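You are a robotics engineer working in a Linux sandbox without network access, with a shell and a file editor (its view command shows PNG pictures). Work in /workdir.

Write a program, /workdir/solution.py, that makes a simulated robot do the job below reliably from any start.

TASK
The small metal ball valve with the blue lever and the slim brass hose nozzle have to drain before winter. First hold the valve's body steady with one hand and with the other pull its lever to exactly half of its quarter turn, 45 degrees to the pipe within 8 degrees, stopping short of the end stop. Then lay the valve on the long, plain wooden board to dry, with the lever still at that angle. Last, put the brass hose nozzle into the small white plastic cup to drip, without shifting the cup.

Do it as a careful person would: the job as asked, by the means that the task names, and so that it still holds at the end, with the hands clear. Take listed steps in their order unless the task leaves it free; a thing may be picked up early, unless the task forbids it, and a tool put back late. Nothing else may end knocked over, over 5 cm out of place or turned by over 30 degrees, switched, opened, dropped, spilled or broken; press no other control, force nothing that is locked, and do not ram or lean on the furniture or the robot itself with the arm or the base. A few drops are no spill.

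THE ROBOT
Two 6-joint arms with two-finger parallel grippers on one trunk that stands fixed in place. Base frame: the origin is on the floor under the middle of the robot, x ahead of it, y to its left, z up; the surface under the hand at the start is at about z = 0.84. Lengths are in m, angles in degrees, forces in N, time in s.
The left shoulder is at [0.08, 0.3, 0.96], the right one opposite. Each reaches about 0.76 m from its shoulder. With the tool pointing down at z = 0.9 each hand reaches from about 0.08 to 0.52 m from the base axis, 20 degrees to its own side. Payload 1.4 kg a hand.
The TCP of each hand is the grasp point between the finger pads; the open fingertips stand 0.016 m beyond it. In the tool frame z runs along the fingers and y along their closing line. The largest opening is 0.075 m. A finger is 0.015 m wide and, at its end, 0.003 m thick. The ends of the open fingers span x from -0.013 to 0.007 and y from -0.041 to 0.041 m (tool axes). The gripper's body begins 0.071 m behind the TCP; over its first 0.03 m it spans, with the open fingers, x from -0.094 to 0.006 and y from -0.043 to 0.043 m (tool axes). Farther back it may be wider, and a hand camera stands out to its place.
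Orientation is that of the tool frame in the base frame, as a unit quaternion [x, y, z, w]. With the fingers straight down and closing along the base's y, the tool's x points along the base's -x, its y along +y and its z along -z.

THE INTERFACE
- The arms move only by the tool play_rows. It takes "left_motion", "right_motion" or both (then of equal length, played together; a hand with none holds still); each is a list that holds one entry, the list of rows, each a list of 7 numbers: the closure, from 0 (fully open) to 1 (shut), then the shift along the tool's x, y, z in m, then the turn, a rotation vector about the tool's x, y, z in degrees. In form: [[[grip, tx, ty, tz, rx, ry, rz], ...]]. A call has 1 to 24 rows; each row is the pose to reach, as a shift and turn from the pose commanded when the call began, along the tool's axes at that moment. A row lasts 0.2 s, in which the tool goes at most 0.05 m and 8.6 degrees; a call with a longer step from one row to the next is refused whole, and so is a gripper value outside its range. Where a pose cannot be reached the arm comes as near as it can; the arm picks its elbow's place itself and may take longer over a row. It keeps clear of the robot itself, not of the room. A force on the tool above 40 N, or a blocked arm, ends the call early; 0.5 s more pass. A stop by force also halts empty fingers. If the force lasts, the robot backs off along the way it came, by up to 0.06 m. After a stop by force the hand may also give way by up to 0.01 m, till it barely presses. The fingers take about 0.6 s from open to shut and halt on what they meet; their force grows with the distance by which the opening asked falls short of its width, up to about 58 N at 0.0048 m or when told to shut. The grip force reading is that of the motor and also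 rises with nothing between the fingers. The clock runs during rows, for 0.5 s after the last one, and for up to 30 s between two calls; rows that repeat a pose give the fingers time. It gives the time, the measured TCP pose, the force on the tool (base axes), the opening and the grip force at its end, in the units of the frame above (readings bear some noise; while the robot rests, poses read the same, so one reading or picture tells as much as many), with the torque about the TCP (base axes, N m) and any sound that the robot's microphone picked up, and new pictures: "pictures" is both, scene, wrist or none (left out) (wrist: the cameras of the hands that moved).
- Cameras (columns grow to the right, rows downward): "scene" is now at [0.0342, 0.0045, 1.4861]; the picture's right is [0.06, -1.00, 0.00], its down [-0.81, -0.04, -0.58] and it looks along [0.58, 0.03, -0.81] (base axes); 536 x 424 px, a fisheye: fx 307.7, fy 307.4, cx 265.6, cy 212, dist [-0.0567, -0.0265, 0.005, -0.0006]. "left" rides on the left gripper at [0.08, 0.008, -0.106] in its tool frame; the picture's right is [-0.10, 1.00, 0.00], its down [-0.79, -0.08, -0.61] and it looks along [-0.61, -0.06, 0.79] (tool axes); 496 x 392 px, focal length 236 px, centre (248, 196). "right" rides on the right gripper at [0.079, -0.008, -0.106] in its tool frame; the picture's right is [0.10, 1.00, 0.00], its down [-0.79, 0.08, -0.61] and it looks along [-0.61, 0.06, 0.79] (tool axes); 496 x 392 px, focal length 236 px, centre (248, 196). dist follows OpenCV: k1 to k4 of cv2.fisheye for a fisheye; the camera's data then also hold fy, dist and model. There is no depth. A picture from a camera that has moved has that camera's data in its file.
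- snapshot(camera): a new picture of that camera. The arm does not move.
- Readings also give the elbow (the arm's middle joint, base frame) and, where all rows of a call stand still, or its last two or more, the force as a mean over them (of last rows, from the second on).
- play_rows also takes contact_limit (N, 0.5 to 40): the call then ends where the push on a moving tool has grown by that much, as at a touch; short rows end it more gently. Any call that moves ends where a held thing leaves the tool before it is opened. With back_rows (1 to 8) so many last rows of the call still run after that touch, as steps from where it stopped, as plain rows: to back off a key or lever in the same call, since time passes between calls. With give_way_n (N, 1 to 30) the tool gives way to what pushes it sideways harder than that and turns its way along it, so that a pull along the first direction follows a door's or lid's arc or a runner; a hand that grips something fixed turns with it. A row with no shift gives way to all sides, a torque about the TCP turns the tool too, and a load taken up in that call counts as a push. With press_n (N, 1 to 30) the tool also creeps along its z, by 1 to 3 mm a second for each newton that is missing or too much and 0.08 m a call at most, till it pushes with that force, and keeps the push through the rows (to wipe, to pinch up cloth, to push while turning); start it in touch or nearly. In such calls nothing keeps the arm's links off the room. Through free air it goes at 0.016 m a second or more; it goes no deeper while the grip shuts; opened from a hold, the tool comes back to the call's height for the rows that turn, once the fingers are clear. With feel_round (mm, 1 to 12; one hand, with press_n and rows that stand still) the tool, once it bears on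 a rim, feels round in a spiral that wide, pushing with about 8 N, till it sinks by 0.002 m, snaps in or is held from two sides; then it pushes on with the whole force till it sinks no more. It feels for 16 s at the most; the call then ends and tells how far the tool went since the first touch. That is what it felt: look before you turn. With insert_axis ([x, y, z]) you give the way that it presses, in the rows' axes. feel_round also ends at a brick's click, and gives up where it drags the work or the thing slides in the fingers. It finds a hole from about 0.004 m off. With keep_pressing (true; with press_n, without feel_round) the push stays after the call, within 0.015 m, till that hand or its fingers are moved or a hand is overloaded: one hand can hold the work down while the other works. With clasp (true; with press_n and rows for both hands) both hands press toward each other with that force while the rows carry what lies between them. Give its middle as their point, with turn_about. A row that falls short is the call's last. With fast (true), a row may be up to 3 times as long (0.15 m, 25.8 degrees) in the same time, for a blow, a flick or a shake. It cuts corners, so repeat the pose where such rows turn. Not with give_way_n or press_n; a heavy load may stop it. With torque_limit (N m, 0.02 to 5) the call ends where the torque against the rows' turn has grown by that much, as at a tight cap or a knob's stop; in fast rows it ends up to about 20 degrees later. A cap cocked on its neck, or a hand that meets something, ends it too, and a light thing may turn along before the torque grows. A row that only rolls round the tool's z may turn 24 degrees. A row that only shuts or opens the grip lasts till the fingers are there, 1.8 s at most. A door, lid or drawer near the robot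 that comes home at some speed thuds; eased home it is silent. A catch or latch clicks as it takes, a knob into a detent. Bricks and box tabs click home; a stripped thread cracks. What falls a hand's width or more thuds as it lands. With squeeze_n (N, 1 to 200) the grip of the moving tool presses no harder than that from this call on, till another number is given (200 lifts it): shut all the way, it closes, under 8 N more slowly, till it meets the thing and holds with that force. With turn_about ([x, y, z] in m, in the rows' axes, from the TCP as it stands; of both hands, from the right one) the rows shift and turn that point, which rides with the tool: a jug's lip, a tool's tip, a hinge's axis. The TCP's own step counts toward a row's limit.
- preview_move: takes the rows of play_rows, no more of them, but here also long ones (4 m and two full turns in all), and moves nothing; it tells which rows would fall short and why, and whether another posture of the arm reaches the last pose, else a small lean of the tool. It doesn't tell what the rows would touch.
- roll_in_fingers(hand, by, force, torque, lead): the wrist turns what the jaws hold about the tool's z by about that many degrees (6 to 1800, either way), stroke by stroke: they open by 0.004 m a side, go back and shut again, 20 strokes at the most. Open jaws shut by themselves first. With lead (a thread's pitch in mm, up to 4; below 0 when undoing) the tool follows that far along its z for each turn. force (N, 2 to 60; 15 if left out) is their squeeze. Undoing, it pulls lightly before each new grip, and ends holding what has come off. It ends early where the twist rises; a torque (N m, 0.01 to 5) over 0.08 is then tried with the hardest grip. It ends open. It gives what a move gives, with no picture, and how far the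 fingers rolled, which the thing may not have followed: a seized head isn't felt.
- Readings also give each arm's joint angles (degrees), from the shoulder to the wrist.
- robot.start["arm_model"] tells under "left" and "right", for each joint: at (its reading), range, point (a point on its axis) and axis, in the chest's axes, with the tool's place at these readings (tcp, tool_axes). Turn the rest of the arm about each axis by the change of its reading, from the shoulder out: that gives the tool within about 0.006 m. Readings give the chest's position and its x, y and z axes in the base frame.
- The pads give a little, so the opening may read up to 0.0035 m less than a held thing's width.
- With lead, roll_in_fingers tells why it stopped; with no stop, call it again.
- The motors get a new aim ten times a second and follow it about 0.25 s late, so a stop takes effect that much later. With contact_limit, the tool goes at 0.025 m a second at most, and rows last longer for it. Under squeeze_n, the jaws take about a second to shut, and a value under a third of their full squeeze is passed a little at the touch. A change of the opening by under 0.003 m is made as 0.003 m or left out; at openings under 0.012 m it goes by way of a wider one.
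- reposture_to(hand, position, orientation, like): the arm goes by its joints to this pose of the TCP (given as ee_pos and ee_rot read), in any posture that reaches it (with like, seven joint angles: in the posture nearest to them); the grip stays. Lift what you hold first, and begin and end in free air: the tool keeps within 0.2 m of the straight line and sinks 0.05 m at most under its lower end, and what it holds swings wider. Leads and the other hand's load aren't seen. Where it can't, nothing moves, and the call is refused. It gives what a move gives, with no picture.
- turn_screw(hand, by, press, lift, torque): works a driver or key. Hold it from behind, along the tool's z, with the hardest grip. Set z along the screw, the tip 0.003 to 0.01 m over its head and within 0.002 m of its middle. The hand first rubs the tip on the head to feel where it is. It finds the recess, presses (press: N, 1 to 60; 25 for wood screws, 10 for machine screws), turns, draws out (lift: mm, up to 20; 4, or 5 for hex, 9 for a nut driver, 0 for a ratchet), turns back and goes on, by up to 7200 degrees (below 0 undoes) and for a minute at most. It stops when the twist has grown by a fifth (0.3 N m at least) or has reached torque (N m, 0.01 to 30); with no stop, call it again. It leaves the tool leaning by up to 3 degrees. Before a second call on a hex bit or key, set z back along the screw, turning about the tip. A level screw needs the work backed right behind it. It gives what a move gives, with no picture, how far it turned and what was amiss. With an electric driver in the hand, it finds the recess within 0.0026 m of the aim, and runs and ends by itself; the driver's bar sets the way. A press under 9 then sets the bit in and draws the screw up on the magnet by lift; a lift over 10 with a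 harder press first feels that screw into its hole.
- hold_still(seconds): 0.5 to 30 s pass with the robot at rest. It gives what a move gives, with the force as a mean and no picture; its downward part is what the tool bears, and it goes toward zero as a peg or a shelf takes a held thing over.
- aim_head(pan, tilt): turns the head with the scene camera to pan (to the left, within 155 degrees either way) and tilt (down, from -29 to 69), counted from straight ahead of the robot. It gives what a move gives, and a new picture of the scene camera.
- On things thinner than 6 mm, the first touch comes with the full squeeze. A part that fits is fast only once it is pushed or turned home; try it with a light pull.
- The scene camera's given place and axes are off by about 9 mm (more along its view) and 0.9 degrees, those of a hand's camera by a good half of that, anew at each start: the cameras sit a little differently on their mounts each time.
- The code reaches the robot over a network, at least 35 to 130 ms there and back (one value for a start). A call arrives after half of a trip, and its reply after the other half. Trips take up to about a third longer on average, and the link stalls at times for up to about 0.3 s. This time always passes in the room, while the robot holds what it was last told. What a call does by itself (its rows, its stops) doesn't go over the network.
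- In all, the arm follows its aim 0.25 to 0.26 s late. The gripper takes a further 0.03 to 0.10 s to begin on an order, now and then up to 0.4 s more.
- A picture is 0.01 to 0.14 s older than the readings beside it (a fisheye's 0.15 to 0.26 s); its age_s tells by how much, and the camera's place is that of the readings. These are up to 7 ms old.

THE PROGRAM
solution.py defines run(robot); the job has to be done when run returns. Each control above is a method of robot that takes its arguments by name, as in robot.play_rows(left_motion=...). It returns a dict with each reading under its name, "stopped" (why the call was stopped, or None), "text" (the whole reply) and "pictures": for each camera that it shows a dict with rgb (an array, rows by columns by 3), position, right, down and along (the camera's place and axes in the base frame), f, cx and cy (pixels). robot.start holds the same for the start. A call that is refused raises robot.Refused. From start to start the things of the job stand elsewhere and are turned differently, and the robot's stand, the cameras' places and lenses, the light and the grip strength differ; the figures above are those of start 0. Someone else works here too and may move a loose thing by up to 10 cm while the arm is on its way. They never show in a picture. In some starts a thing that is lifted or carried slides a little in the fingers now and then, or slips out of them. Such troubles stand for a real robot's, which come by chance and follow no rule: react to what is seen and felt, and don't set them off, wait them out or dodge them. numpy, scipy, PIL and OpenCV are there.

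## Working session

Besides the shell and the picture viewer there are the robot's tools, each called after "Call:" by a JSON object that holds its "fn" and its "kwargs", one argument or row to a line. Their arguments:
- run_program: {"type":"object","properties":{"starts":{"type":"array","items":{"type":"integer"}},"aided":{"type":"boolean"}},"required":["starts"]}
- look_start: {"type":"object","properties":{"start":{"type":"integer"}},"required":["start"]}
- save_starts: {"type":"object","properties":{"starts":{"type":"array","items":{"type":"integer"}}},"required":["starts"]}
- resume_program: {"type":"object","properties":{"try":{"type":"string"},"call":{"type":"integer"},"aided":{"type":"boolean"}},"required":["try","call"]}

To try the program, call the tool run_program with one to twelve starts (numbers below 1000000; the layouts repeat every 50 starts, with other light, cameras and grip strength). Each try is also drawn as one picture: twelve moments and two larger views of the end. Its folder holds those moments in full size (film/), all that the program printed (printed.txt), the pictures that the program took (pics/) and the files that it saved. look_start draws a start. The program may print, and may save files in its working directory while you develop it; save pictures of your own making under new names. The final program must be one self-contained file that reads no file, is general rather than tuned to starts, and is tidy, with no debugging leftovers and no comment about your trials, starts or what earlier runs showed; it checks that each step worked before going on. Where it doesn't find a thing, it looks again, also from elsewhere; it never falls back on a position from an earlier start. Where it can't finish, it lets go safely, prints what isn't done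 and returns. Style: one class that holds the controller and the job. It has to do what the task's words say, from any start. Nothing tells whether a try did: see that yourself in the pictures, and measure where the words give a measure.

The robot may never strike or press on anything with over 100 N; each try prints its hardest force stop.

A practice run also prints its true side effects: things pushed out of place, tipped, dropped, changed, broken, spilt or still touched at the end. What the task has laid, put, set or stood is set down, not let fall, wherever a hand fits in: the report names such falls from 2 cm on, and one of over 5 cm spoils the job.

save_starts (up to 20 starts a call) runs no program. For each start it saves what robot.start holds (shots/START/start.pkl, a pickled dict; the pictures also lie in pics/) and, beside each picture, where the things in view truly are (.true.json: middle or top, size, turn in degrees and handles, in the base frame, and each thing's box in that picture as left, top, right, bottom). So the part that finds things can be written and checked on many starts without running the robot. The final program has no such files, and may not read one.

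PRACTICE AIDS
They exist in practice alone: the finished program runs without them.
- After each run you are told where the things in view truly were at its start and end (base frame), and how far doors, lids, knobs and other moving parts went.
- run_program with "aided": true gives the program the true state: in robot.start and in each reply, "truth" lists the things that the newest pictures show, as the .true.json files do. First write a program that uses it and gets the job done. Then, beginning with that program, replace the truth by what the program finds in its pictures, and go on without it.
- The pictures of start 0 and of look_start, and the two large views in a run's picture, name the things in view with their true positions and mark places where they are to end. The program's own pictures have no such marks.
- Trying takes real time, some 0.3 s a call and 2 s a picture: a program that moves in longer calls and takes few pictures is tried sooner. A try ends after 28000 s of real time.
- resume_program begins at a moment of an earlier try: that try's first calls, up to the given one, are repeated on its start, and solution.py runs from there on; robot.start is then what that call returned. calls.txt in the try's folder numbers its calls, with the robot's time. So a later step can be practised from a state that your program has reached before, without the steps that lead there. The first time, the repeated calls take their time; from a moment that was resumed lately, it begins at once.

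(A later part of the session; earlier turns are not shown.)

```bash
cd /workdir && sed -n 278,640p src/e_job.py
```

```text
        """Finds things on the table. What the head is not sure of, or sees upset, a hand looks at."""
        self.entry_costs.clear()
        former = dict(self.things)
        belief = {name: 0.0 for name in names if not self.load or name != self.load.name}
        for picture in self.overviews():
            for name in [name for name in belief if belief[name] < SURE[name]]:
                score, pose = self.spot(picture, name)
                if score >= belief[name]:
                    belief[name], self.things[name] = score, self.grounded(name, pose)
            if all(belief[name] >= SURE[name] for name in belief):
                break
        for name in belief:
            doubtful = belief[name] < SURE[name] or self.things[name][2, 2] < 0.5 or self.false_leads[name]
            if doubtful and name != "board" and not self.load and self.inspect(name, former.get(name)):
                self.false_leads[name].clear()
            elif belief[name] < 0.6 * SURE[name]:
                raise RuntimeError(f"the {name} is not in sight")

    def fit(self, picture, name, guesses, reach, spread=LOOSE):
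        """Best match and pose of a thing near a guess, or near any of several."""
        guesses, model = np.reshape(guesses, (-1, 4, 4)), self.model(name)
        if name == "nozzle" and not self.load:  # the cup may stand in front of it
            to_cup = inv(self.things["cup"]) @ self.things[name]
            model = dict(model, screens=[planes @ to_cup for planes in shape("cup")["planes"]])
        ray = self.middle(name, guesses[0]) - picture["pose"][:3, 3]
        depth = min(0.7 * reach, 0.025) / norm(ray)
        depths = np.linspace(-depth, depth, 2 * int(10 * depth) + 3)[:, None] * ray
        guesses = (frame(depths)[:, None] @ guesses).reshape(-1, 4, 4)
        return search(picture, model, guesses, reach, spread, min(5 + len(guesses) // 5, 20), ray)

    def sight(self, picture, name, guesses, reach=0.015, spread=LOOSE, least=0.28):
        """Pose of a thing that has to show near a guess."""
        score, pose = self.fit(picture, name, guesses, reach, spread)
        if score < least:
            raise RuntimeError(f"the {name} is not where it was")
        return pose

    def seek(self, picture, name, place, reach):
        """Best match and pose of a thing that rests in any way near a place."""
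        x, y = place[:2]
        places = shift(x, y, self.support(name, x, y) + np.array([-0.014, 0, 0.014]))
        rests = places[:, None] @ (self.rests(name) + self.rests(name, upset=True))
        return search(picture, self.model(name), rests.reshape(-1, 4, 4), reach, (0.01, 0.01, 0.008, 4, 4, 8), 20)

    def find(self, hand, name):
        """Pose of a thing near its known place, from a hand's camera. It may rest otherwise than thought."""
        picture, known = self.look(hand), self.things[name]
        score, pose = self.fit(picture, name, known, 0.055)
        if score < 0.55:
            rival, other = self.seek(picture, name, self.middle(name, known), 0.04)
            if 0.9 * rival > score:
                score, pose = rival, other
        if score < 0.35:
            self.false_leads[name].append(self.middle(name, known))
            raise RuntimeError(f"the {name} is not where it was")
        self.false_leads[name].clear()
        return pose

    def relocate(self, name, seen):
        """Puts a thing's place right, and with an upright one all else that the head camera has placed.

        A large correction may mean that the thing was moved, so it has to come up twice.
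        """
        pose = self.grounded(name, seen)
        if min(pose[2, 2], self.things[name][2, 2]) > 0.9:
            change = (pose - self.things[name])[:3, 3] * [1, 1, 0]
            earlier, self.last_error = self.last_error, self.head_error - change
            if norm(self.last_error) > 0.035 and norm(self.last_error - earlier) > 0.025:
                raise RuntimeError(f"the {name} is not where it was")
            self.head_error = self.last_error
            self.things = {other: frame(change) @ place for other, place in self.things.items()}
        self.things[name] = pose

    def sight_cup(self, cup, reach):
        """Trust (0 to 1) and pose of the cup near a guess, from the camera of the hand that holds the nozzle.

        The cup stands upright, so the lean that it shows tells how the hand is skewed from its reading.
        """
        load, picture = self.load, self.look(self.load.hand)
        hand = picture["tool"]
        picture["pose"] = hand @ load.skew @ inv(hand) @ picture["pose"]
        score, seen = self.fit(picture, "cup", cup, reach, (0.01, 0.01, 0.004, 3, 3, 1))
        trust = np.clip((score - 0.25) / 0.2, 0, 0.9)
        righting = from_vectors((0, 0, 0), trust * np.degrees(np.cross(seen[:3, 2], (0, 0, 1)) @ hand[:3, :3]))
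        load.skew = righting @ load.skew
        return trust, frame(apply(hand @ righting @ inv(hand) @ seen, [0, 0, 0.06]) - [0, 0, 0.06])

    def find_cup(self):
        """Pose of the cup from the hand that holds the nozzle: one clear sight, or two faint ones that agree."""
        sights = []
        for view in self.choose_cup_views():
            self.travel(self.load.hand, eased(self.load.hand, view))
            trust, seen = self.sight_cup(shift(z=self.load.level) @ self.things["cup"], 0.06)
            if trust > 0.75 or (trust > 0 and any(norm(seen - other) < 0.018 for other in sights)):
                return seen
            sights.append(seen)
        raise RuntimeError("the cup is not where it was")

    def confirm_cup(self):
        """Makes sure with the head camera that nobody has moved the cup."""
        score, pose = self.spot(self.look("scene"), "cup")
        if score > SURE["cup"] and norm((pose - self.things["cup"])[:2, 3]) > 0.025:
            raise RuntimeError("the cup is not where it was")

    def nozzle_in_cup(self):
        """Whether the head camera sees brass in the cup's mouth."""
        self.survey("cup")
        picture = self.overview
        mouth = np.vstack([lathe((66, radius)) for radius in range(4, 28, 3)]) / 1000
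        pixels = project(picture, apply(inv(picture["pose"]) @ self.things["cup"], mouth))
        return (sample(picture["colour"]["nozzle"], pixels) > 0.3).mean() > 0.06

    # ------------------------------------------------------------ planning

    def clearance(self, hand, poses, opening, skip=()):
        """Least distance, at each pose, of the hand and its load from the table and the things."""
        cloud = np.vstack(hand_parts(opening))
        if self.holds(hand):
            cloud = np.vstack([cloud, apply(self.load.hold, self.model(self.load.name)["points"][::25])])
        points = apply(poses, cloud)
        heights = points[..., 2] - TABLE
        if skip:  # the fingers have to come near the table to take or leave a thing
            heights = heights + 0.02 * (norm(cloud, axis=1) < 0.085)
        sway = 0.07 * norm(cloud, axis=1)  # the hand is skewed from its reading; round things bear no touch
        gaps = [distance_to(name, pose, points) - sway * (name in ROUND)
                for name, pose in self.things.items() if name not in skip]
        return np.minimum.reduce([heights, *gaps]).min(-1)

    def burden(self, hand, moves, opening, skip=(), skew=np.eye(4)):
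        """Cost of each sequence of poses, by how near it comes to the arm's limits and to things.

        The skew takes true poses to those that the arm has to be asked for.
        """
        angles, spare = joints_for(hand, skew @ moves)
        room = np.minimum(angles - LIMITS[:, 0], LIMITS[:, 1] - angles)
        room[..., 3::2] *= np.cos(np.radians(angles[..., 4:5])).clip(0.4)  # a swung wrist needs more of these
        cost = strain(room.min((-2, -1)) / 13) + strain(spare.min(-1) / 0.02 - 0.15)
        usable = cost < 8
        if usable.any():
            cost[usable] += 2 * strain(self.clearance(hand, moves[usable], opening, skip).min(-1) / 0.025)
        return np.where(usable, cost, cost + HOPELESS)

    def blockage(self, name, eyes, place):
        """Cost of each viewpoint, by how near other things stand to its line of sight to a place."""
        rays = place + np.linspace(0.15, 0.7, 8)[:, None] * (eyes - place)[:, None]
        return sum(strain(distance_to(other, pose, rays).min(-1) / 0.03)
                   for other, pose in self.things.items() if other not in (name, "board"))

    def choose_views(self, name, place):
        """Two hands and poses for seeing a place from above, past the other things and from different sides."""
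        side, slant, roll = grid(range(0, 360, 20), (20, 35, 50), range(0, 360, 30))
        cameras = frame(place) @ tool(side, slant) @ turn("z", roll) @ shift(0, 0.05, -0.24)
        poses = np.array([cameras @ inv(self.mount[hand]) for hand in SIDE])
        cost = np.array([self.burden(hand, each[:, None], WIDEST) for hand, each in zip(SIDE, poses)])
        cost += self.blockage(name, cameras[:, :3, 3], place) + slant / 50 + abs(wrap(roll - 90)) / 300
        for _ in range(2):
            by, k = np.unravel_index(cost.argmin(), cost.shape)
            yield list(SIDE)[by], poses[by, k]
            cost += 2 * (norm((cameras - cameras[k])[:, :3, 3], axis=1) < 0.12)

    def choose_cup_views(self):
        """Poses near the entry from which the loaded hand sees the whole cup, on either side of the nozzle."""
        hand, cup, views = self.load.hand, self.things["cup"][:3, 3], []
        above = self.choose_entry(hand, self.load.hold)[1]
        for aside in (-0.055, 0.055):
            back, tilt = grid(np.arange(0.03, 0.15, 0.015), (30, 36, 42, 48))
            places = cup + apply(turn("z", bearing(above[:3, 2])) @ shift(-back, aside), [0, 0, 0.015])
            poses = frame(places) @ steepened(above, tilt)
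            foot = apply(inv(poses @ self.mount[hand]), cup)
            cost = self.burden(hand, poses[:, None], 0.02) + strain((foot[:, 1] / foot[:, 2] + 0.8) / 0.25) + 5 * back
            views.append((cost.min(), poses[cost.argmin()]))
        return [pose for _, pose in sorted(views, key=lambda view: view[0])]

    def valve_grasps(self, hand, valve, opening):
        """Grasps of the valve's hexagons, the holds once the jaws have squared it up, and their costs.

        One that lies on its side can be stood up again by a hand that is half open and leans over.
        """
        roll = np.degrees(np.arctan2(valve[2, 1], valve[2, 2]))
        faces = min(round(abs(roll) / 60), 2 if opening == WIDEST else 1)
        flat = 60 * faces * np.sign(roll)
        bank = np.clip(roll - flat, -30, 30) * (faces > 0)
        end, slant, tilt = grid((-1, 1), range(-35, 36, 5), range(16, 33 if faces == 1 else 53, 4))
        places = shift(0.031 * end, 0, 0.021 + abs(bank) * opening / 200)
        grasps = valve @ rolled(bank - roll) @ places @ tool(90 + 90 * end + slant, tilt)
        holds = inv(rolled(-flat) @ places @ tool(90 + 90 * end, tilt))
        cost = (slant / 30) ** 4 + abs(slant) / 100 + ((tilt - (24 if faces == 1 else 38)) / 40) ** 2
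        if opening < WIDEST:
            cost = 4 * cost + 0.3
        cost += 0.3 * (hand == "left") + 2 * (faces > 0) * (end > 0) + DETOUR * (faces == 2)
        if self.lever > 10:  # the lever stands in the way of these
            cost += HOPELESS * ((end > 0) | (abs(slant) > 20))
        direct = (end < 0) & (hand == "right") & (faces == 0)
        return grasps, holds, rolled(roll if faces == 2 else 0.4 * flat), cost, np.where(direct, 0, np.inf)

    def nozzle_grasps(self, hand, nozzle, opening):
        """Grasps of the standing or lying nozzle, the holds that they give, and their costs."""
        if nozzle[2, 2] > 0.5:
            along, tilt, heading = grid([0.063], range(30, 71, 5), range(-90, 91, 10))
            squared = grasps = frame(nozzle[:3, 3]) @ shift(z=along) @ tool(heading, tilt)
            rest, cost = np.eye(4), ((tilt - 45) / 40) ** 2 + 15 * (WIDEST - opening)
        else:
            along, tilt, heading, slant, bank = grid((0.009, 0.025, 0.04, 0.058), range(-35, 56, 10), (0, 180),
                                                     range(-45, 46, 15), range(-24, 25, 8))
            axis = (nozzle @ shift(z=along))[:, :3, 3]
            banked = frame(axis) @ turn("z", bearing(nozzle[:3, 2])) @ turn("x", bank)
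            tips = block((-0.013, 0.007), (-opening / 2 - 0.003, opening / 2 + 0.003), [0.016])
            turned = tool(heading + slant, tilt)
            rise = self.support("nozzle", *axis.T[:2]) + 0.001 - apply(banked @ turned, tips)[..., 2].min(-1)
            raised = banked @ shift(z=rise / np.cos(np.radians(bank)))
            squared, grasps, rest = raised @ tool(heading, tilt), raised @ turned, fallen("nozzle", 0)[0]
            bite = -apply(inv(banked) @ grasps, tips)[..., 2].min(-1)
            width = np.where(along < 0.02, 0.029, 0.022) / np.cos(np.radians(slant)) + abs(slant) / 2500
            cost = ((tilt.clip(0) / 60) ** 2 + (slant / (45 - 300 * along)) ** 2 + ((along - 0.03) / 0.05) ** 2
                    + 3 * strain(bite / 0.008 - 0.1) + 2 * strain((opening - width) / 0.03))
        holds = inv(squared) @ nozzle
        slopes = np.degrees(np.arctan2(-holds[:, 0, 2], -holds[:, 2, 2])).round() * (along > 0.05)
        onward = np.full(len(cost), np.inf)
        for slope in set(slopes[(slopes > 0) & (slopes < 85)]):
            alike = slopes == slope
            if (hand, slope) not in self.entry_costs:
                self.entry_costs[hand, slope] = self.choose_entry(hand, holds[alike][cost[alike].argmin()])[0]
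            onward[alike] = self.entry_costs[hand, slope]
        return grasps, holds, rest, cost, onward

    def choose_grasp(self, name, pose, bound=np.inf, **sights):
        """The best grasp of a thing at this pose that costs less than the bound, given where a hand sees it.

        A grasp is direct if the job can go on from it.
        """
        best = SimpleNamespace(cost=bound)
        family = self.valve_grasps if name == "valve" else self.nozzle_grasps
        for opening, hand in product((WIDEST, 0.052, 0.04)[:2 if name == "valve" else 3], SIDE):
            grasps, holds, rest, cost, onward = family(hand, pose, opening)
            cost += onward.clip(None, self.detour)
            cost += sum(1.5 * (norm((grasps - failed) * [1, 1, 1, 8], axis=(1, 2)) < 0.35)
                        for by, failed in self.failed_grasps if by == hand)
            worth = cost < best.cost
            moves = np.stack([grasps, standoff(grasps, 0.055), shift(z=0.025) @ grasps], 1)[worth]
            cost[worth] += self.burden(hand, moves, opening, (name,), sights.get(hand, pose) @ inv(pose))
            cost[worth] += self.blockage(name, apply(moves[:, 1], self.mount[hand][:3, 3]), self.middle(name, pose)) / 2
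            k = cost.argmin()
            if cost[k] < best.cost:
                best = SimpleNamespace(name=name, hand=hand, cost=cost[k], pose=inv(pose) @ grasps[k], opening=opening,
                                       hold=holds[k], rest=rest, direct=onward[k] < self.detour)
        return best

    def choose_nudge(self):
        """Cost, and first and last pose (valve's frame), of the push that best frees the valve for a grasp."""
        valve, options = self.things["valve"], []
        for end, side, stroke in product((-1, 1), (-1, 1), (0.028, 0.042)):
            heading, tilt = grid(range(0, 360, 10), (36, 42, 48))
            ahead = tool(heading, 90)[:, :3, 2]
            hands = frame(-0.003 * ahead) @ tool(heading, tilt)
            contact = 0.018 + 0.008 * abs(ahead[:, 1])
            paths = np.stack([shift(0.033 * end, side * (contact + gap), 0.023) @ hands
                              for gap in (0.013, -stroke)], 1)
            moves = valve @ np.concatenate([paths, shift(z=0.05) @ paths[:, :1]], 1)
            cost = self.burden("right", moves, 0, skip=("valve",))
            cost += HOPELESS * ((side * ahead[:, 1] > 0.2) | (end * ahead[:, 0] > 0.4))
            pivot = shift(x=-0.015 * end)
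            turned = valve @ pivot @ turn("z", -end * side * np.degrees(np.arctan(stroke / 0.048))) @ inv(pivot)
            room = min(distance_to(name, pose, apply(turned, self.model("valve")["corners"])).min()
                       for name, pose in self.things.items() if name != "valve")
            later = 1.5 + strain(room / 0.02) + self.choose_grasp("valve", turned).cost
            options.append((cost.min() + later, paths[cost.argmin()]))
        return min(options, key=lambda option: option[0])

    def choose_entry(self, hand, hold):
        """Cost and the hand's poses (above, inside; cup's frame) for standing the nozzle in the cup."""
        heading, lean = grid(range(-90, 91, 10), range(-15, 16, 5))
        upright = turn("z", -bearing(inv(hold)[:3, 2])) @ inv(hold)
        upright[0, 3] -= 0.6 * np.clip(upright[0, 3], 0, 0.01)  # fingers that reach far past it need room, too
        above, inside = (shift(z=z) @ turn("z", heading) @ shift(x=-slope / 3000) @ turn("y", slope) @ upright
                         for z, slope in ((0.086, lean), (0.005, np.maximum(lean, 0.4 * lean))))
        back = np.linspace(0, 0.07, 24)
        fingers = apply(inside, np.column_stack([0.007 + 0 * back, 0.017 + 0.22 * back, 0.016 - back]))
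        over_rim = np.where(norm(fingers[..., :2], axis=-1) > 0.03, fingers[..., 2] - 0.066, 1).min(-1)
        cup = frame(self.things["cup"][:3, 3])
        moves = np.stack([shift(z=0.025) @ cup @ above, cup @ inside], 1)
        cost = self.burden(hand, moves, 0.035, skip=("cup", "nozzle"))
        cost += (lean / 15) ** 2 + ((0.008 - over_rim) / 0.012).clip(0) ** 2
        k = cost.argmin()
        return cost[k], above[k], inside[k]

    def choose_spot(self):
        """A pose on bare table for the load, from which it can be taken well."""
        load, picture = self.load, self.overview
        x, y = grid(np.arange(0.4, 0.66, 0.025), np.arange(-0.3, 0.15, 0.03))
        patches = apply(shift(x, y, TABLE), block(*[np.linspace(-0.05, 0.05, 7)] * 2, [0]))
        colours = sample(picture["lab"], project(picture, apply(inv(picture["pose"]), patches)))
        odd = norm(colours - np.median(colours, axis=(0, 1)), axis=-1) > 20
        ground = 2 * odd.mean(1) + 10 * (colours[..., 0] < 45).mean(1)
        index, yaw = grid(np.flatnonzero(ground < ground.min() + 1), range(0, 360, 10))
        spots = shift(x[index], y[index], TABLE) @ turn("z", yaw) @ load.rest
        puts = self.put(spots)
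        moves = np.stack([puts, shift(z=0.05) @ puts, puts @ shift(z=-0.05)], 1)
        room = np.min([distance_to(name, pose, spots[:, :3, 3]) for name, pose in self.things.items()], 0)
        cost = self.burden(load.hand, moves, 0.045, skip=(load.name,)) + ground[index] + 2 * strain(room / 0.08)
        cost += 2 * norm(puts[:, :3, 3] - self.pose(load.hand)[:3, 3], axis=1)
        least, best = HOPELESS, None
        for k in np.argsort(cost)[:900]:
            if cost[k] < least:
                total = cost[k] + self.choose_grasp(load.name, spots[k], least - cost[k]).cost
                if total < least - 1e-6:
                    least, best = total, spots[k]
        if best is None:
            raise RuntimeError(f"there is no place for the {load.name}")
        return best

    def choose_posture(self, hold):
        """Pose in which the right hand holds the valve so that the left can work the lever.

        It is low, and away from the other things and the table's near edge, in case the valve falls.
        """
        random = np.random.default_rng(0)
        leftmost = min(0.12, max(self.things[name][1, 3] for name in ("board", "cup")) - 0.03)
        edge = apply(self.things["board"], shape("board")["corners"])[:, 0].min() - 0.02
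        low, high = np.array([[0.45, -0.15, 0.88, 50, -35, -180], [0.57, leftmost, 1.05, 130, 35, 180]])
        draws = random.uniform(low, high, (4000, 6))
        for narrowing in (0.1, 0.05, 0.03, 0.015, 0):
            poses = frame(draws[:, :3], Rotation.from_euler("ZYX", draws[:, 3:], degrees=True).as_matrix())
            right = poses @ inv(hold)
            rooms = [draws[:, 0] - edge, *(norm(draws[:, :2] - self.things[name][:2, 3], axis=1) for name in ROUND)]
            cost = (self.burden("right", np.stack([right, shift(z=0.03) @ right], 1), self.width("right"))
                    + self.burden("left", shift(z=-0.015) @ poses[:, None] @ SWEEP, 0.04)
                    + 3 * strain(np.array(rooms) / 0.16).sum(0) + 6 * draws[:, 2] - 2 * draws[:, 0])
            draws = np.repeat(draws[np.argsort(cost)[:10]], 40, axis=0)
            draws = (draws + narrowing * (high - low) * random.normal(size=draws.shape)).clip(low, high)
        return poses[cost.argmin()]

    def choose_rest(self):
        """Pose for the valve on the board's middle line that leaves room to fetch the nozzle."""
        options, yaw = [], np.arange(0, 360, 10)
        for along in (0, -0.03, 0.03, -0.05, 0.05):
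            rests = self.things["board"] @ shift(along, 0, BOARD_TOP - TABLE) @ turn("z", yaw) @ self.load.rest
            puts = self.put(rests)
            moves = np.stack([puts, shift(z=0.06) @ puts, puts @ shift(z=-0.05)], 1)
            cost = self.burden("right", moves, 0.045, skip=("board",)) + 0.3 * np.sin(np.radians(yaw)) ** 2
            self.things["valve"] = rests[cost.argmin()]
            self.entry_costs.clear()
            later = min(self.choose_grasp("nozzle", self.things["nozzle"]).cost, 10)
            options.append((cost.min() + later + 6 * abs(along), self.things.pop("valve")))
        return min(options, key=lambda option: option[0])[1]

    # ------------------------------------------------------------ taking and setting down

    def check_hold(self):
        """Measures how the load sits in the fingers, in which it may have sagged or slid."""
        load = self.load
        if load.name == "valve" and load.rest[2, 2] < 0.99:  # lying on its side, it is hidden by a finger
            return
        picture = self.look(load.hand, load.name)
        pivots = range(-8, 33, 8) if load.name == "valve" else range(-16, 17, 8)
        guesses = picture["tool"] @ turn("y", pivots) @ load.hold
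        seen = self.sight(picture, load.name, guesses, 0.008, (0.003, 0.003, 0.005, 4, 4, 4), least=0.15)
        load.hold = inv(picture["tool"]) @ seen

    def put(self, rests):
        """The hand's poses that bring the load to rest; a valve that has sagged much stays askew."""
        load = self.load
        hands = shift(z=load.level) @ rests @ inv(load.hold)
        if load.name != "valve":
```

```bash
cd /workdir && cat src/a_head.py src/b_shapes.py src/c_vision.py
```

```text
"""Half-close a ball valve, lay it on the board, and stand the hose nozzle in the cup.

Poses are 4 x 4 matrices in metres and angles are degrees; shapes are drawn in millimetres.
Things are found by fitting the outlines of their shapes to the pictures: the head camera
tells roughly where they stand, and the hand cameras guide the last centimetres.
"""
from contextlib import suppress
from functools import lru_cache
from itertools import product
from types import SimpleNamespace

import cv2
import numpy as np
from numpy.linalg import inv, norm
from scipy import ndimage
from scipy.linalg import null_space
from scipy.spatial import ConvexHull
from scipy.spatial.transform import Rotation

TABLE = 0.84
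BOARD_TOP = TABLE + 0.02
SIDE = {"left": 1.0, "right": -1.0}


# ---------------------------------------------------------------- poses

def frame(place=(0, 0, 0), axes=np.eye(3)):
    """Pose from a place and axes; either may be a stack."""
    place, axes = np.asarray(place, float), np.asarray(axes, float)
    pose = np.zeros(np.broadcast_shapes(place.shape[:-1], axes.shape[:-2]) + (4, 4))
    pose[..., :3, :3], pose[..., :3, 3], pose[..., 3, 3] = axes, place, 1
    return pose


def shift(x=0.0, y=0.0, z=0.0):
    return frame(np.stack(np.broadcast_arrays(x, y, z), -1))


def turn(axis, angle):
    vectors = np.asarray(angle, float)[..., None] * np.eye(3)["xyz".index(axis)]
    axes = Rotation.from_rotvec(vectors.reshape(-1, 3), degrees=True).as_matrix()
    return frame(axes=axes.reshape(np.shape(angle) + (3, 3)))


def tool(heading, tilt):
    """Hand with its fingers down, then raised by tilt toward the heading."""
    return turn("z", heading) @ turn("y", 180 - np.asarray(tilt))


def apply(pose, points):
    moved = np.atleast_2d(points) @ np.swapaxes(pose[..., :3, :3], -1, -2) + pose[..., None, :3, 3]
    return moved[..., 0, :] if np.ndim(points) == 1 else moved


def rotation_vector(pose):
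    return Rotation.from_matrix(pose[:3, :3]).as_rotvec(degrees=True)


def from_vectors(place, rotation):
    return frame(place, Rotation.from_rotvec(rotation, degrees=True).as_matrix())


def bearing(vector):
    return np.degrees(np.arctan2(vector[..., 1], vector[..., 0]))


def steepened(hand, most):
    """The hand, turned about its grasp point until its tilt is no more than this."""
    return hand @ turn("y", (np.degrees(np.arctan2(-hand[..., 2, 0], -hand[..., 2, 2])) - most).clip(0))


def wrap(angle):
    return (angle + 180) % 360 - 180


def grid(*ranges):
    """All combinations of the values, as one flat array for each range."""
    return [g.ravel() for g in np.meshgrid(*ranges, indexing="ij")]


# ---------------------------------------------------------------- shapes

ROUND = ("cup", "nozzle")


def lathe(*profile, sides=24):
    """Corners of a turned part from (height, radius) pairs."""
    angles = np.arange(sides) * 2 * np.pi / sides
    return np.array([[r * np.cos(a), r * np.sin(a), z] for z, r in profile for a in angles])


def block(xs, ys, zs):
    return np.array(list(product(xs, ys, zs)), float)


def convex_parts(name, lever):
    """Convex parts of a thing, its foot at the origin. The first part bears its colour."""
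    if name == "board":
        return [block((-110, 110), (-50, 50), (0, 20))]
    if name == "nozzle":
        return [lathe((15, 10.1), (56, 11.6), (70, 10.9), (85, 4.3)), lathe((0, 14.2), (16, 14.2))]
    if name == "cup":
        return [lathe((0, 35), (60, 36)), lathe((60, 38.7), (66, 38.7)), lathe((65.9, 32), (66.1, 32))]
    arc = np.radians(np.arange(-90, 91, 15))
    edge = [(14.3, -8), (14.3, 8), *zip(34 + 8 * np.cos(arc), 8 * np.sin(arc))]
    sleeve = np.array([[x, y, z] for x, y in edge for z in (49.2, 51.6)])
    pipe = [lathe((17.5, 15.3), (42.5, 15.3), sides=6), lathe((-17.5, 15.3), (-42.5, 15.3), sides=6),
            lathe((-17.5, 12.5), (-7, 17), (7, 17), (17.5, 12.5)), lathe((-42.6, 7.8), (42.6, 7.8), sides=16)]
    return [apply(turn("z", -lever), sleeve), *(part[:, ::-1] + [0, 0, 17] for part in pipe),
            lathe((30, 6.8), (43.5, 6.8), sides=16), lathe((45.5, 5.5), (51.3, 5.5), sides=12)]


@lru_cache(maxsize=None)
def shape(name, lever=0):
    """Points along all edges of a thing, with what is needed to tell which of them show."""
    parts, rows, planes = convex_parts(name, lever), [], []
    for number, corners in enumerate(parts):
        hull = ConvexHull(corners)
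        normals = hull.equations[:, :3]
        planes.append(np.unique(hull.equations.round(5), axis=0) * [1, 1, 1, 0.001])
        for face, side in product(range(len(normals)), range(3)):
            other = hull.neighbors[face, side]
            if other > face and normals[face] @ normals[other] < 0.9995:
                a, b = corners[np.delete(hull.simplices[face], side)]
                length = norm(b - a)
                count = max(1, round(length / (6 if name == "board" else 2.5)))
                rows += [[*(a + (k + 0.5) / count * (b - a)) / 1000, *(b - a) / length,
                          *normals[face], *normals[other], length / count, number] for k in range(count)]
    rows, corners = np.array(rows), np.vstack(parts) / 1000
    coloured = rows[rows[:, 13] == 0, :3]
    core = (coloured[::len(coloured) // 16] + coloured.mean(0)) / 2
    if name == "board":
        core = block(np.linspace(-95, 95, 9), (-36, -12, 12, 36), (20,)) / 1000
    tinted = rows[:, 13] == (2 if name == "cup" else 0)  # of the cup it is the mouth that stands out
    return dict(name=name, points=rows[:, :3], along=rows[:, 3:6], normals=(rows[:, 6:9], rows[:, 9:12]),
                length=rows[:, 12], tinted=tinted, planes=planes, core=core,
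                corners=corners, middle=(corners.min(0) + corners.max(0)) / 2,
                size=norm(corners.max(0) - corners.min(0)))


def rolled(angle):
    """The valve, rolled about its pipe."""
    return shift(z=0.017) @ turn("x", angle) @ shift(z=-0.017)


def fallen(name, lever):
    """The ways in which a thing lies after a fall."""
    if name == "valve":
        return list(rolled([-107, 103, 70] if lever > 10 else [-105, 105]))
    return [shift(-0.042, 0, 0.016) @ turn("y", 98)] if name == "nozzle" else []

# ---------------------------------------------------------------- pictures

# How far a fit may stray from its guess: along and about the base's x, y and z.
FLAT = (0.01, 0.01, 0.003, 1, 1, 10)
LOOSE = (0.015, 0.015, 0.015, 4, 4, 8)
NEAR = (0.008, 0.008, 0.008, 1.5, 1.5, 3)
TIGHT = (0.003, 0.003, 0.003, 3, 3, 3)


def camera_pose(picture):
    axes = np.column_stack([picture["right"], picture["down"], picture["along"]])
    return frame(picture["position"], Rotation.from_matrix(axes).as_matrix())


def prepare(picture):
    """Adds the camera's pose and, for each thing, how well each pixel has its colour."""
    rgb, pose = picture["rgb"].astype(np.float32) / 255, camera_pose(picture)
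    lab = cv2.cvtColor(rgb, cv2.COLOR_RGB2Lab)
    red, green, blue = cv2.split(cv2.GaussianBlur(rgb, (0, 0), 0.7))
    warmth, redness = (red - blue) / (red + blue + 0.04), (red - green) / (red + green + 0.04)
    warmth -= np.percentile(warmth[red > 0.25], 25).clip(-0.08, 0.08)
    table = block(np.linspace(0.4, 0.7, 20), np.linspace(-0.3, 0.15, 30), [TABLE])
    table = project(picture, apply(inv(pose), table))
    wood = sample(redness, table)[sample(warmth, table) > 0.04]
    redness -= np.median(wood) if len(wood) else 0
    pattern = norm(cv2.morphologyEx(cv2.blur(lab, (3, 3)), cv2.MORPH_GRADIENT, np.ones((5, 5))), axis=-1)
    board = np.minimum.reduce([(redness / 0.015 - 0.6).clip(0.52), 3.5 - redness / 0.04,
                               warmth / 0.04 - 1, 3 - pattern / 6])
    colours = dict(valve=(-warmth - 0.03) / 0.08, nozzle=(warmth - 0.4) / 0.25,
                   cup=np.minimum(2.2 - abs(warmth - 0.03) / 0.06, red / 0.15 - 1),
                   board=cv2.morphologyEx(board, cv2.MORPH_OPEN, np.ones((5, 5))))
    colours = {name: match.clip(0, 1) for name, match in colours.items()}
    tints = dict(valve=(0, 0, -1), nozzle=(-0.25, 0.25, 1))  # how they differ from what is around them, in Lab
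    brass = colours["nozzle"]
    if "dist" not in picture:  # a hand camera often sees the lever edge-on, and glare all over the nozzle
        colours["valve"] = colours["valve"].clip(0.7)
        colours["nozzle"] = ndimage.maximum_filter(cv2.blur(brass, (3, 3)), 21).clip(0, 0.78)
        tints = dict(valve=tints["valve"], cup=(-1, 0, 0))
    return dict(picture, pose=pose, lab=lab, slopes={}, free=np.ones_like(red),
                tints=tints, colour=colours, brass=brass)


def only_changes(picture, earlier):
    """The picture, with the colours of the valve and the nozzle only near what has changed since."""
    now, then = (np.log(cv2.GaussianBlur(np.float32(p["rgb"]), (0, 0), 1) + 20) for p in (picture, earlier))
    here, there = (project(p, apply(inv(camera_pose(p)), [0.55, 0, TABLE])) for p in (picture, earlier))
    then = ndimage.shift(then, [*(here - there)[::-1], 0], order=1, mode="nearest")
    then += np.median((now - then)[then.min(-1) > 4.4], axis=0)
    around = np.ones((5, 5))
    change = norm(now - now.clip(cv2.erode(then, around), cv2.dilate(then, around)), axis=-1)
    share = cv2.blur(np.float32(change > 0.15), (15, 15))
    near = ndimage.maximum_filter((share / 0.25 - 1).clip(0, 1), 21)
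    return dict(picture, colour=dict(valve=near, nozzle=near * picture["colour"]["nozzle"]))


def discounted(picture, name, places):
    """The picture, with a thing's colour made weaker around places where it was sought in vain."""
    colour = picture["colour"][name]
    for place in places:
        middle = project(picture, apply(inv(picture["pose"]), place)).round().astype(int).tolist()
        colour = colour * cv2.circle(np.ones_like(colour), middle, 18, 0.5, -1)
    return dict(picture, colour={name: colour})


def project(picture, points):
    """Pixels of points that are given in the camera's frame."""
    flat = points[..., :2] / np.maximum(points[..., 2:], 1e-3)
    if "dist" in picture:
        radius = np.maximum(norm(flat, axis=-1, keepdims=True), 1e-9)
        angle = np.arctan(radius)
        flat = flat * angle * np.polyval([*picture["dist"][::-1], 1], angle ** 2) / radius
    return flat * [picture["f"], picture.get("fy", picture["f"])] + [picture["cx"] - 0.5, picture["cy"] - 0.5]


def sample(image, pixels):
    table = pixels.reshape(-1, pixels.shape[-2], 2).astype(np.float32)
    return cv2.remap(image, table, None, cv2.INTER_LINEAR).reshape(pixels.shape[:-1] + image.shape[2:])


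def hidden(points, eye, planes):
    """Whether the convex part within these planes stands between each point and the eye."""
    height = points @ planes[:, :3].T + planes[:, 3] + 0.0003
    rate = (eye - points) @ planes[:, :3].T + 1e-12
    return np.where(rate < 0, -height / rate, 0).max(1) < np.where(rate >= 0, -height / rate, 1).min(1)


def outline(picture, model, pose):
    """Edge points that show at this pose (camera frame): place, pixel, outward normal, tinted, weight.

    Points behind a part of another thing (the model's screens) weigh little.
    """
    eye = inv(pose)[:3, 3]
    first, second = (((eye - model["points"]) * normal).sum(1) > 0 for normal in model["normals"])
    crease = (model["normals"][0] * model["normals"][1]).sum(1) < 0.7
    tinted = model["tinted"] & (model["name"] in picture["tints"])
    shown = np.flatnonzero((first != second) | (crease & first & ~tinted))
    for planes in model["planes"]:
        shown = shown[~hidden(model["points"][shown], eye, planes)]
    points, tinted = model["points"][shown], tinted[shown]
    screened = np.any([hidden(points, eye, planes) for planes in model.get("screens", ())], axis=0)
    weight = model["length"][shown] * np.where(tinted, 2.5, 1) * np.where(screened, 0.12, 1)
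    pixels, ahead, outside = (project(picture, apply(pose, points + 0.001 * step))
                              for step in (0, model["along"][shown], sum(model["normals"])[shown]))
    length = norm(ahead - pixels, axis=1) + 1e-9
    normals = (ahead - pixels)[:, ::-1] * [1, -1] / length[:, None]
    normals *= np.where(((outside - pixels) * normals).sum(1) < 0, -1, 1)[:, None]
    return points, pixels, normals, tinted, length * weight


def edge_evidence(picture, model, pixels, normals, tinted, blur=0.7):
    """Strength of the picture's edges across the normals, and how surely (0 to 1) they run that way."""
    if blur not in picture["slopes"]:
        smooth = cv2.GaussianBlur(picture["lab"], (0, 0), blur)
        picture["slopes"][blur] = [cv2.Sobel(smooth, -1, k, 1 - k, scale=(blur + 0.7) / 11.2) for k in (1, 0)]
    gx, gy = (sample(slope, pixels) for slope in picture["slopes"][blur])
    nx, ny = np.float32(normals[:, :1]), np.float32(normals[:, 1:])
    tint = np.float32(picture["tints"].get(model["name"], (0, 0, 0)))
    stress = np.float32((0.2, 2.25, 2.25) if model["name"] == "nozzle" else (1, 1, 1))  # hue tells brass best
    across, along = (np.where(tinted, -g @ tint, np.sqrt(g ** 2 @ stress))
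                     for g in (gx * nx + gy * ny, gx * ny - gy * nx))
    across = np.maximum(across, 0) * sample(picture["free"], pixels)
    return across, across ** 2 / (across ** 2 + 4 * along ** 2 + 9)


def match(picture, model, pose, moves=np.zeros((1, 3)), blur=0.7):
    """How well (0 to 1) the picture shows the thing at this pose (camera frame) after each move."""
    points, _, normals, tinted, weight = outline(picture, model, pose)
    if len(moves) > 1:
        every = slice(None, None, len(points) // 60 + 1)
        points, normals, tinted, weight = points[every], normals[every], tinted[every], weight[every]
    pixels = project(picture, apply(pose, points) + moves[:, None])
    seen = np.maximum(sample(picture["free"], pixels) @ weight, 0.6 * weight.sum())
    edges = edge_evidence(picture, model, pixels, normals, tinted, blur)[1] @ weight / seen
    if model["name"] == "nozzle":  # no brass should stick out of its outline
        edges *= (1 - 2 * sample(picture["brass"], pixels + (4 + 2 * blur) * normals) @ weight / seen).clip(0.1)
    core = project(picture, apply(pose, model["core"]) + moves[:, None])
    free = sample(picture["free"], core)
    colour = ((sample(picture["colour"][model["name"]], core) * free).sum(1) + 1) / (free.sum(1) + 2)
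    return edges * np.minimum(1, 0.1 + colour)


def refine(picture, model, pose, prior, spread, reaches):
    """Draws a pose (camera frame) onto the picture's edges, within a spread (base axes) about the prior."""
    axes = np.kron(np.eye(2), (picture["pose"] @ prior)[:3, :3])
    stiffness = axes.T @ np.diag(np.r_[spread[:3], np.radians(spread[3:])] ** -2) @ axes
    stiffness[5, 5] += 1e5 * (model["name"] in ROUND)
    middle = model["middle"]
    for reach in reaches:
        points, pixels, normals, tinted, weight = outline(picture, model, pose)
        steps = np.linspace(-2 * reach, 2 * reach, 25)
        strength, sure = edge_evidence(picture, model, pixels + steps[:, None, None] * normals, normals, tinted)
        peak = (strength[1:-1] >= strength[:-2]) & (strength[1:-1] > strength[2:])
        appeal = np.sqrt(strength) * sure * np.exp(-0.5 * (steps / reach) ** 2)[:, None]
        best, each = (appeal[1:-1] * peak).argmax(0) + 1, np.arange(len(points))
        low, top, high = (strength[best + k, each] for k in (-1, 0, 1))
        between = np.clip(0.5 * (low - high) / np.minimum(low - 2 * top + high, -1e-6), -0.5, 0.5)
        miss = steps[best] + (steps[1] - steps[0]) * between
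        weight = weight * sure[best, each] * peak[best - 1, each] / 12
        nudges = [*np.eye(3), *(np.cross(axis, points - middle) for axis in np.eye(3))]
        slope = np.stack([((project(picture, apply(pose, points + 1e-4 * nudge)) - pixels) * normals).sum(1)
                          for nudge in nudges], 1) * 1e4
        drift = inv(prior) @ pose
        drift = np.r_[apply(drift, middle) - middle, np.radians(rotation_vector(drift))]
        change = np.zeros(6)
        for _ in range(5):
            trust = weight / ((reach / 2) ** 2 + (miss - slope @ change) ** 2)
            change = np.linalg.solve(slope.T @ (slope * trust[:, None]) + stiffness,
                                     slope.T @ (trust * miss) - stiffness @ drift)
        pose = pose @ from_vectors(middle + change[:3], np.degrees(change[3:])) @ frame(-middle)
    return pose


def search(picture, model, poses, reach, spread, keep=6, normal=(0, 0, 1)):
    """Best match and pose (base frame) of a thing within reach of any of the poses, across a normal."""
    view = inv(picture["pose"])
    pixel = norm(apply(view @ poses[0], model["middle"])) / picture["f"]
    step = max(1.5 * pixel, model["size"] / 30)
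    blur = round(max(0.7, 0.6 * step / pixel), 1)
    span = np.arange(-int(reach / step), int(reach / step) + 1) * step
    moves = np.column_stack(grid(span, span)) @ null_space([normal]).T
    found = []
    for pose in poses:
        scores = match(picture, model, view @ pose, moves @ view[:3, :3].T, blur).reshape(len(span), -1)
        peaks = np.flatnonzero(scores == ndimage.maximum_filter(scores, 5))
        found += [(scores.flat[k], frame(moves[k]) @ pose) for k in peaks]
    reaches = np.geomspace(2.5 * blur, 1.2, 6)
    fits = [refine(picture, model, view @ pose, view @ pose, spread, reaches)
            for _, pose in sorted(found, key=lambda pair: -pair[0])[:keep]]
    score, pose = max(((match(picture, model, fit)[0], fit) for fit in fits), key=lambda pair: pair[0])
    return score, picture["pose"] @ pose


def search_table(picture, model, rests, support):
    """Best match and pose of a thing anywhere on the table, resting in one of the given ways."""
    x, y = grid(np.arange(0.35, 0.85, 0.08), np.arange(-0.4, 0.41, 0.08))
    cells = shift(x, y, support(model["name"], x, y))
    colour = ndimage.maximum_filter(cv2.blur(picture["colour"][model["name"]], (3, 3)), 45)
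    likely = sample(colour, project(picture, apply(inv(picture["pose"]) @ cells, model["middle"]))) > 0.5
    poses = [cell @ rest for cell in cells[likely] for rest in rests]
    spread = FLAT if "dist" in picture else LOOSE
    return search(picture, model, poses, 0.044, spread, keep=14) if poses else (0.0, np.eye(4))


def fit_lever(picture, pose):
    """Best match, lever angle and pose (camera frame) of a valve that is about at this pose."""
    angle = 45
    for span, step in ((51, 6), (6, 2), (2, 1)):
        angles = range(angle - span, angle + span + 1, step)
        fits = [refine(picture, shape("valve", each), pose, pose, TIGHT, (3, 2, 1.2)) for each in angles]
        scores = [match(picture, shape("valve", each), fit)[0] for each, fit in zip(angles, fits)]
        angle, pose = angles[np.argmax(scores)], fits[np.argmax(scores)]
    return max(scores), angle, pose
```

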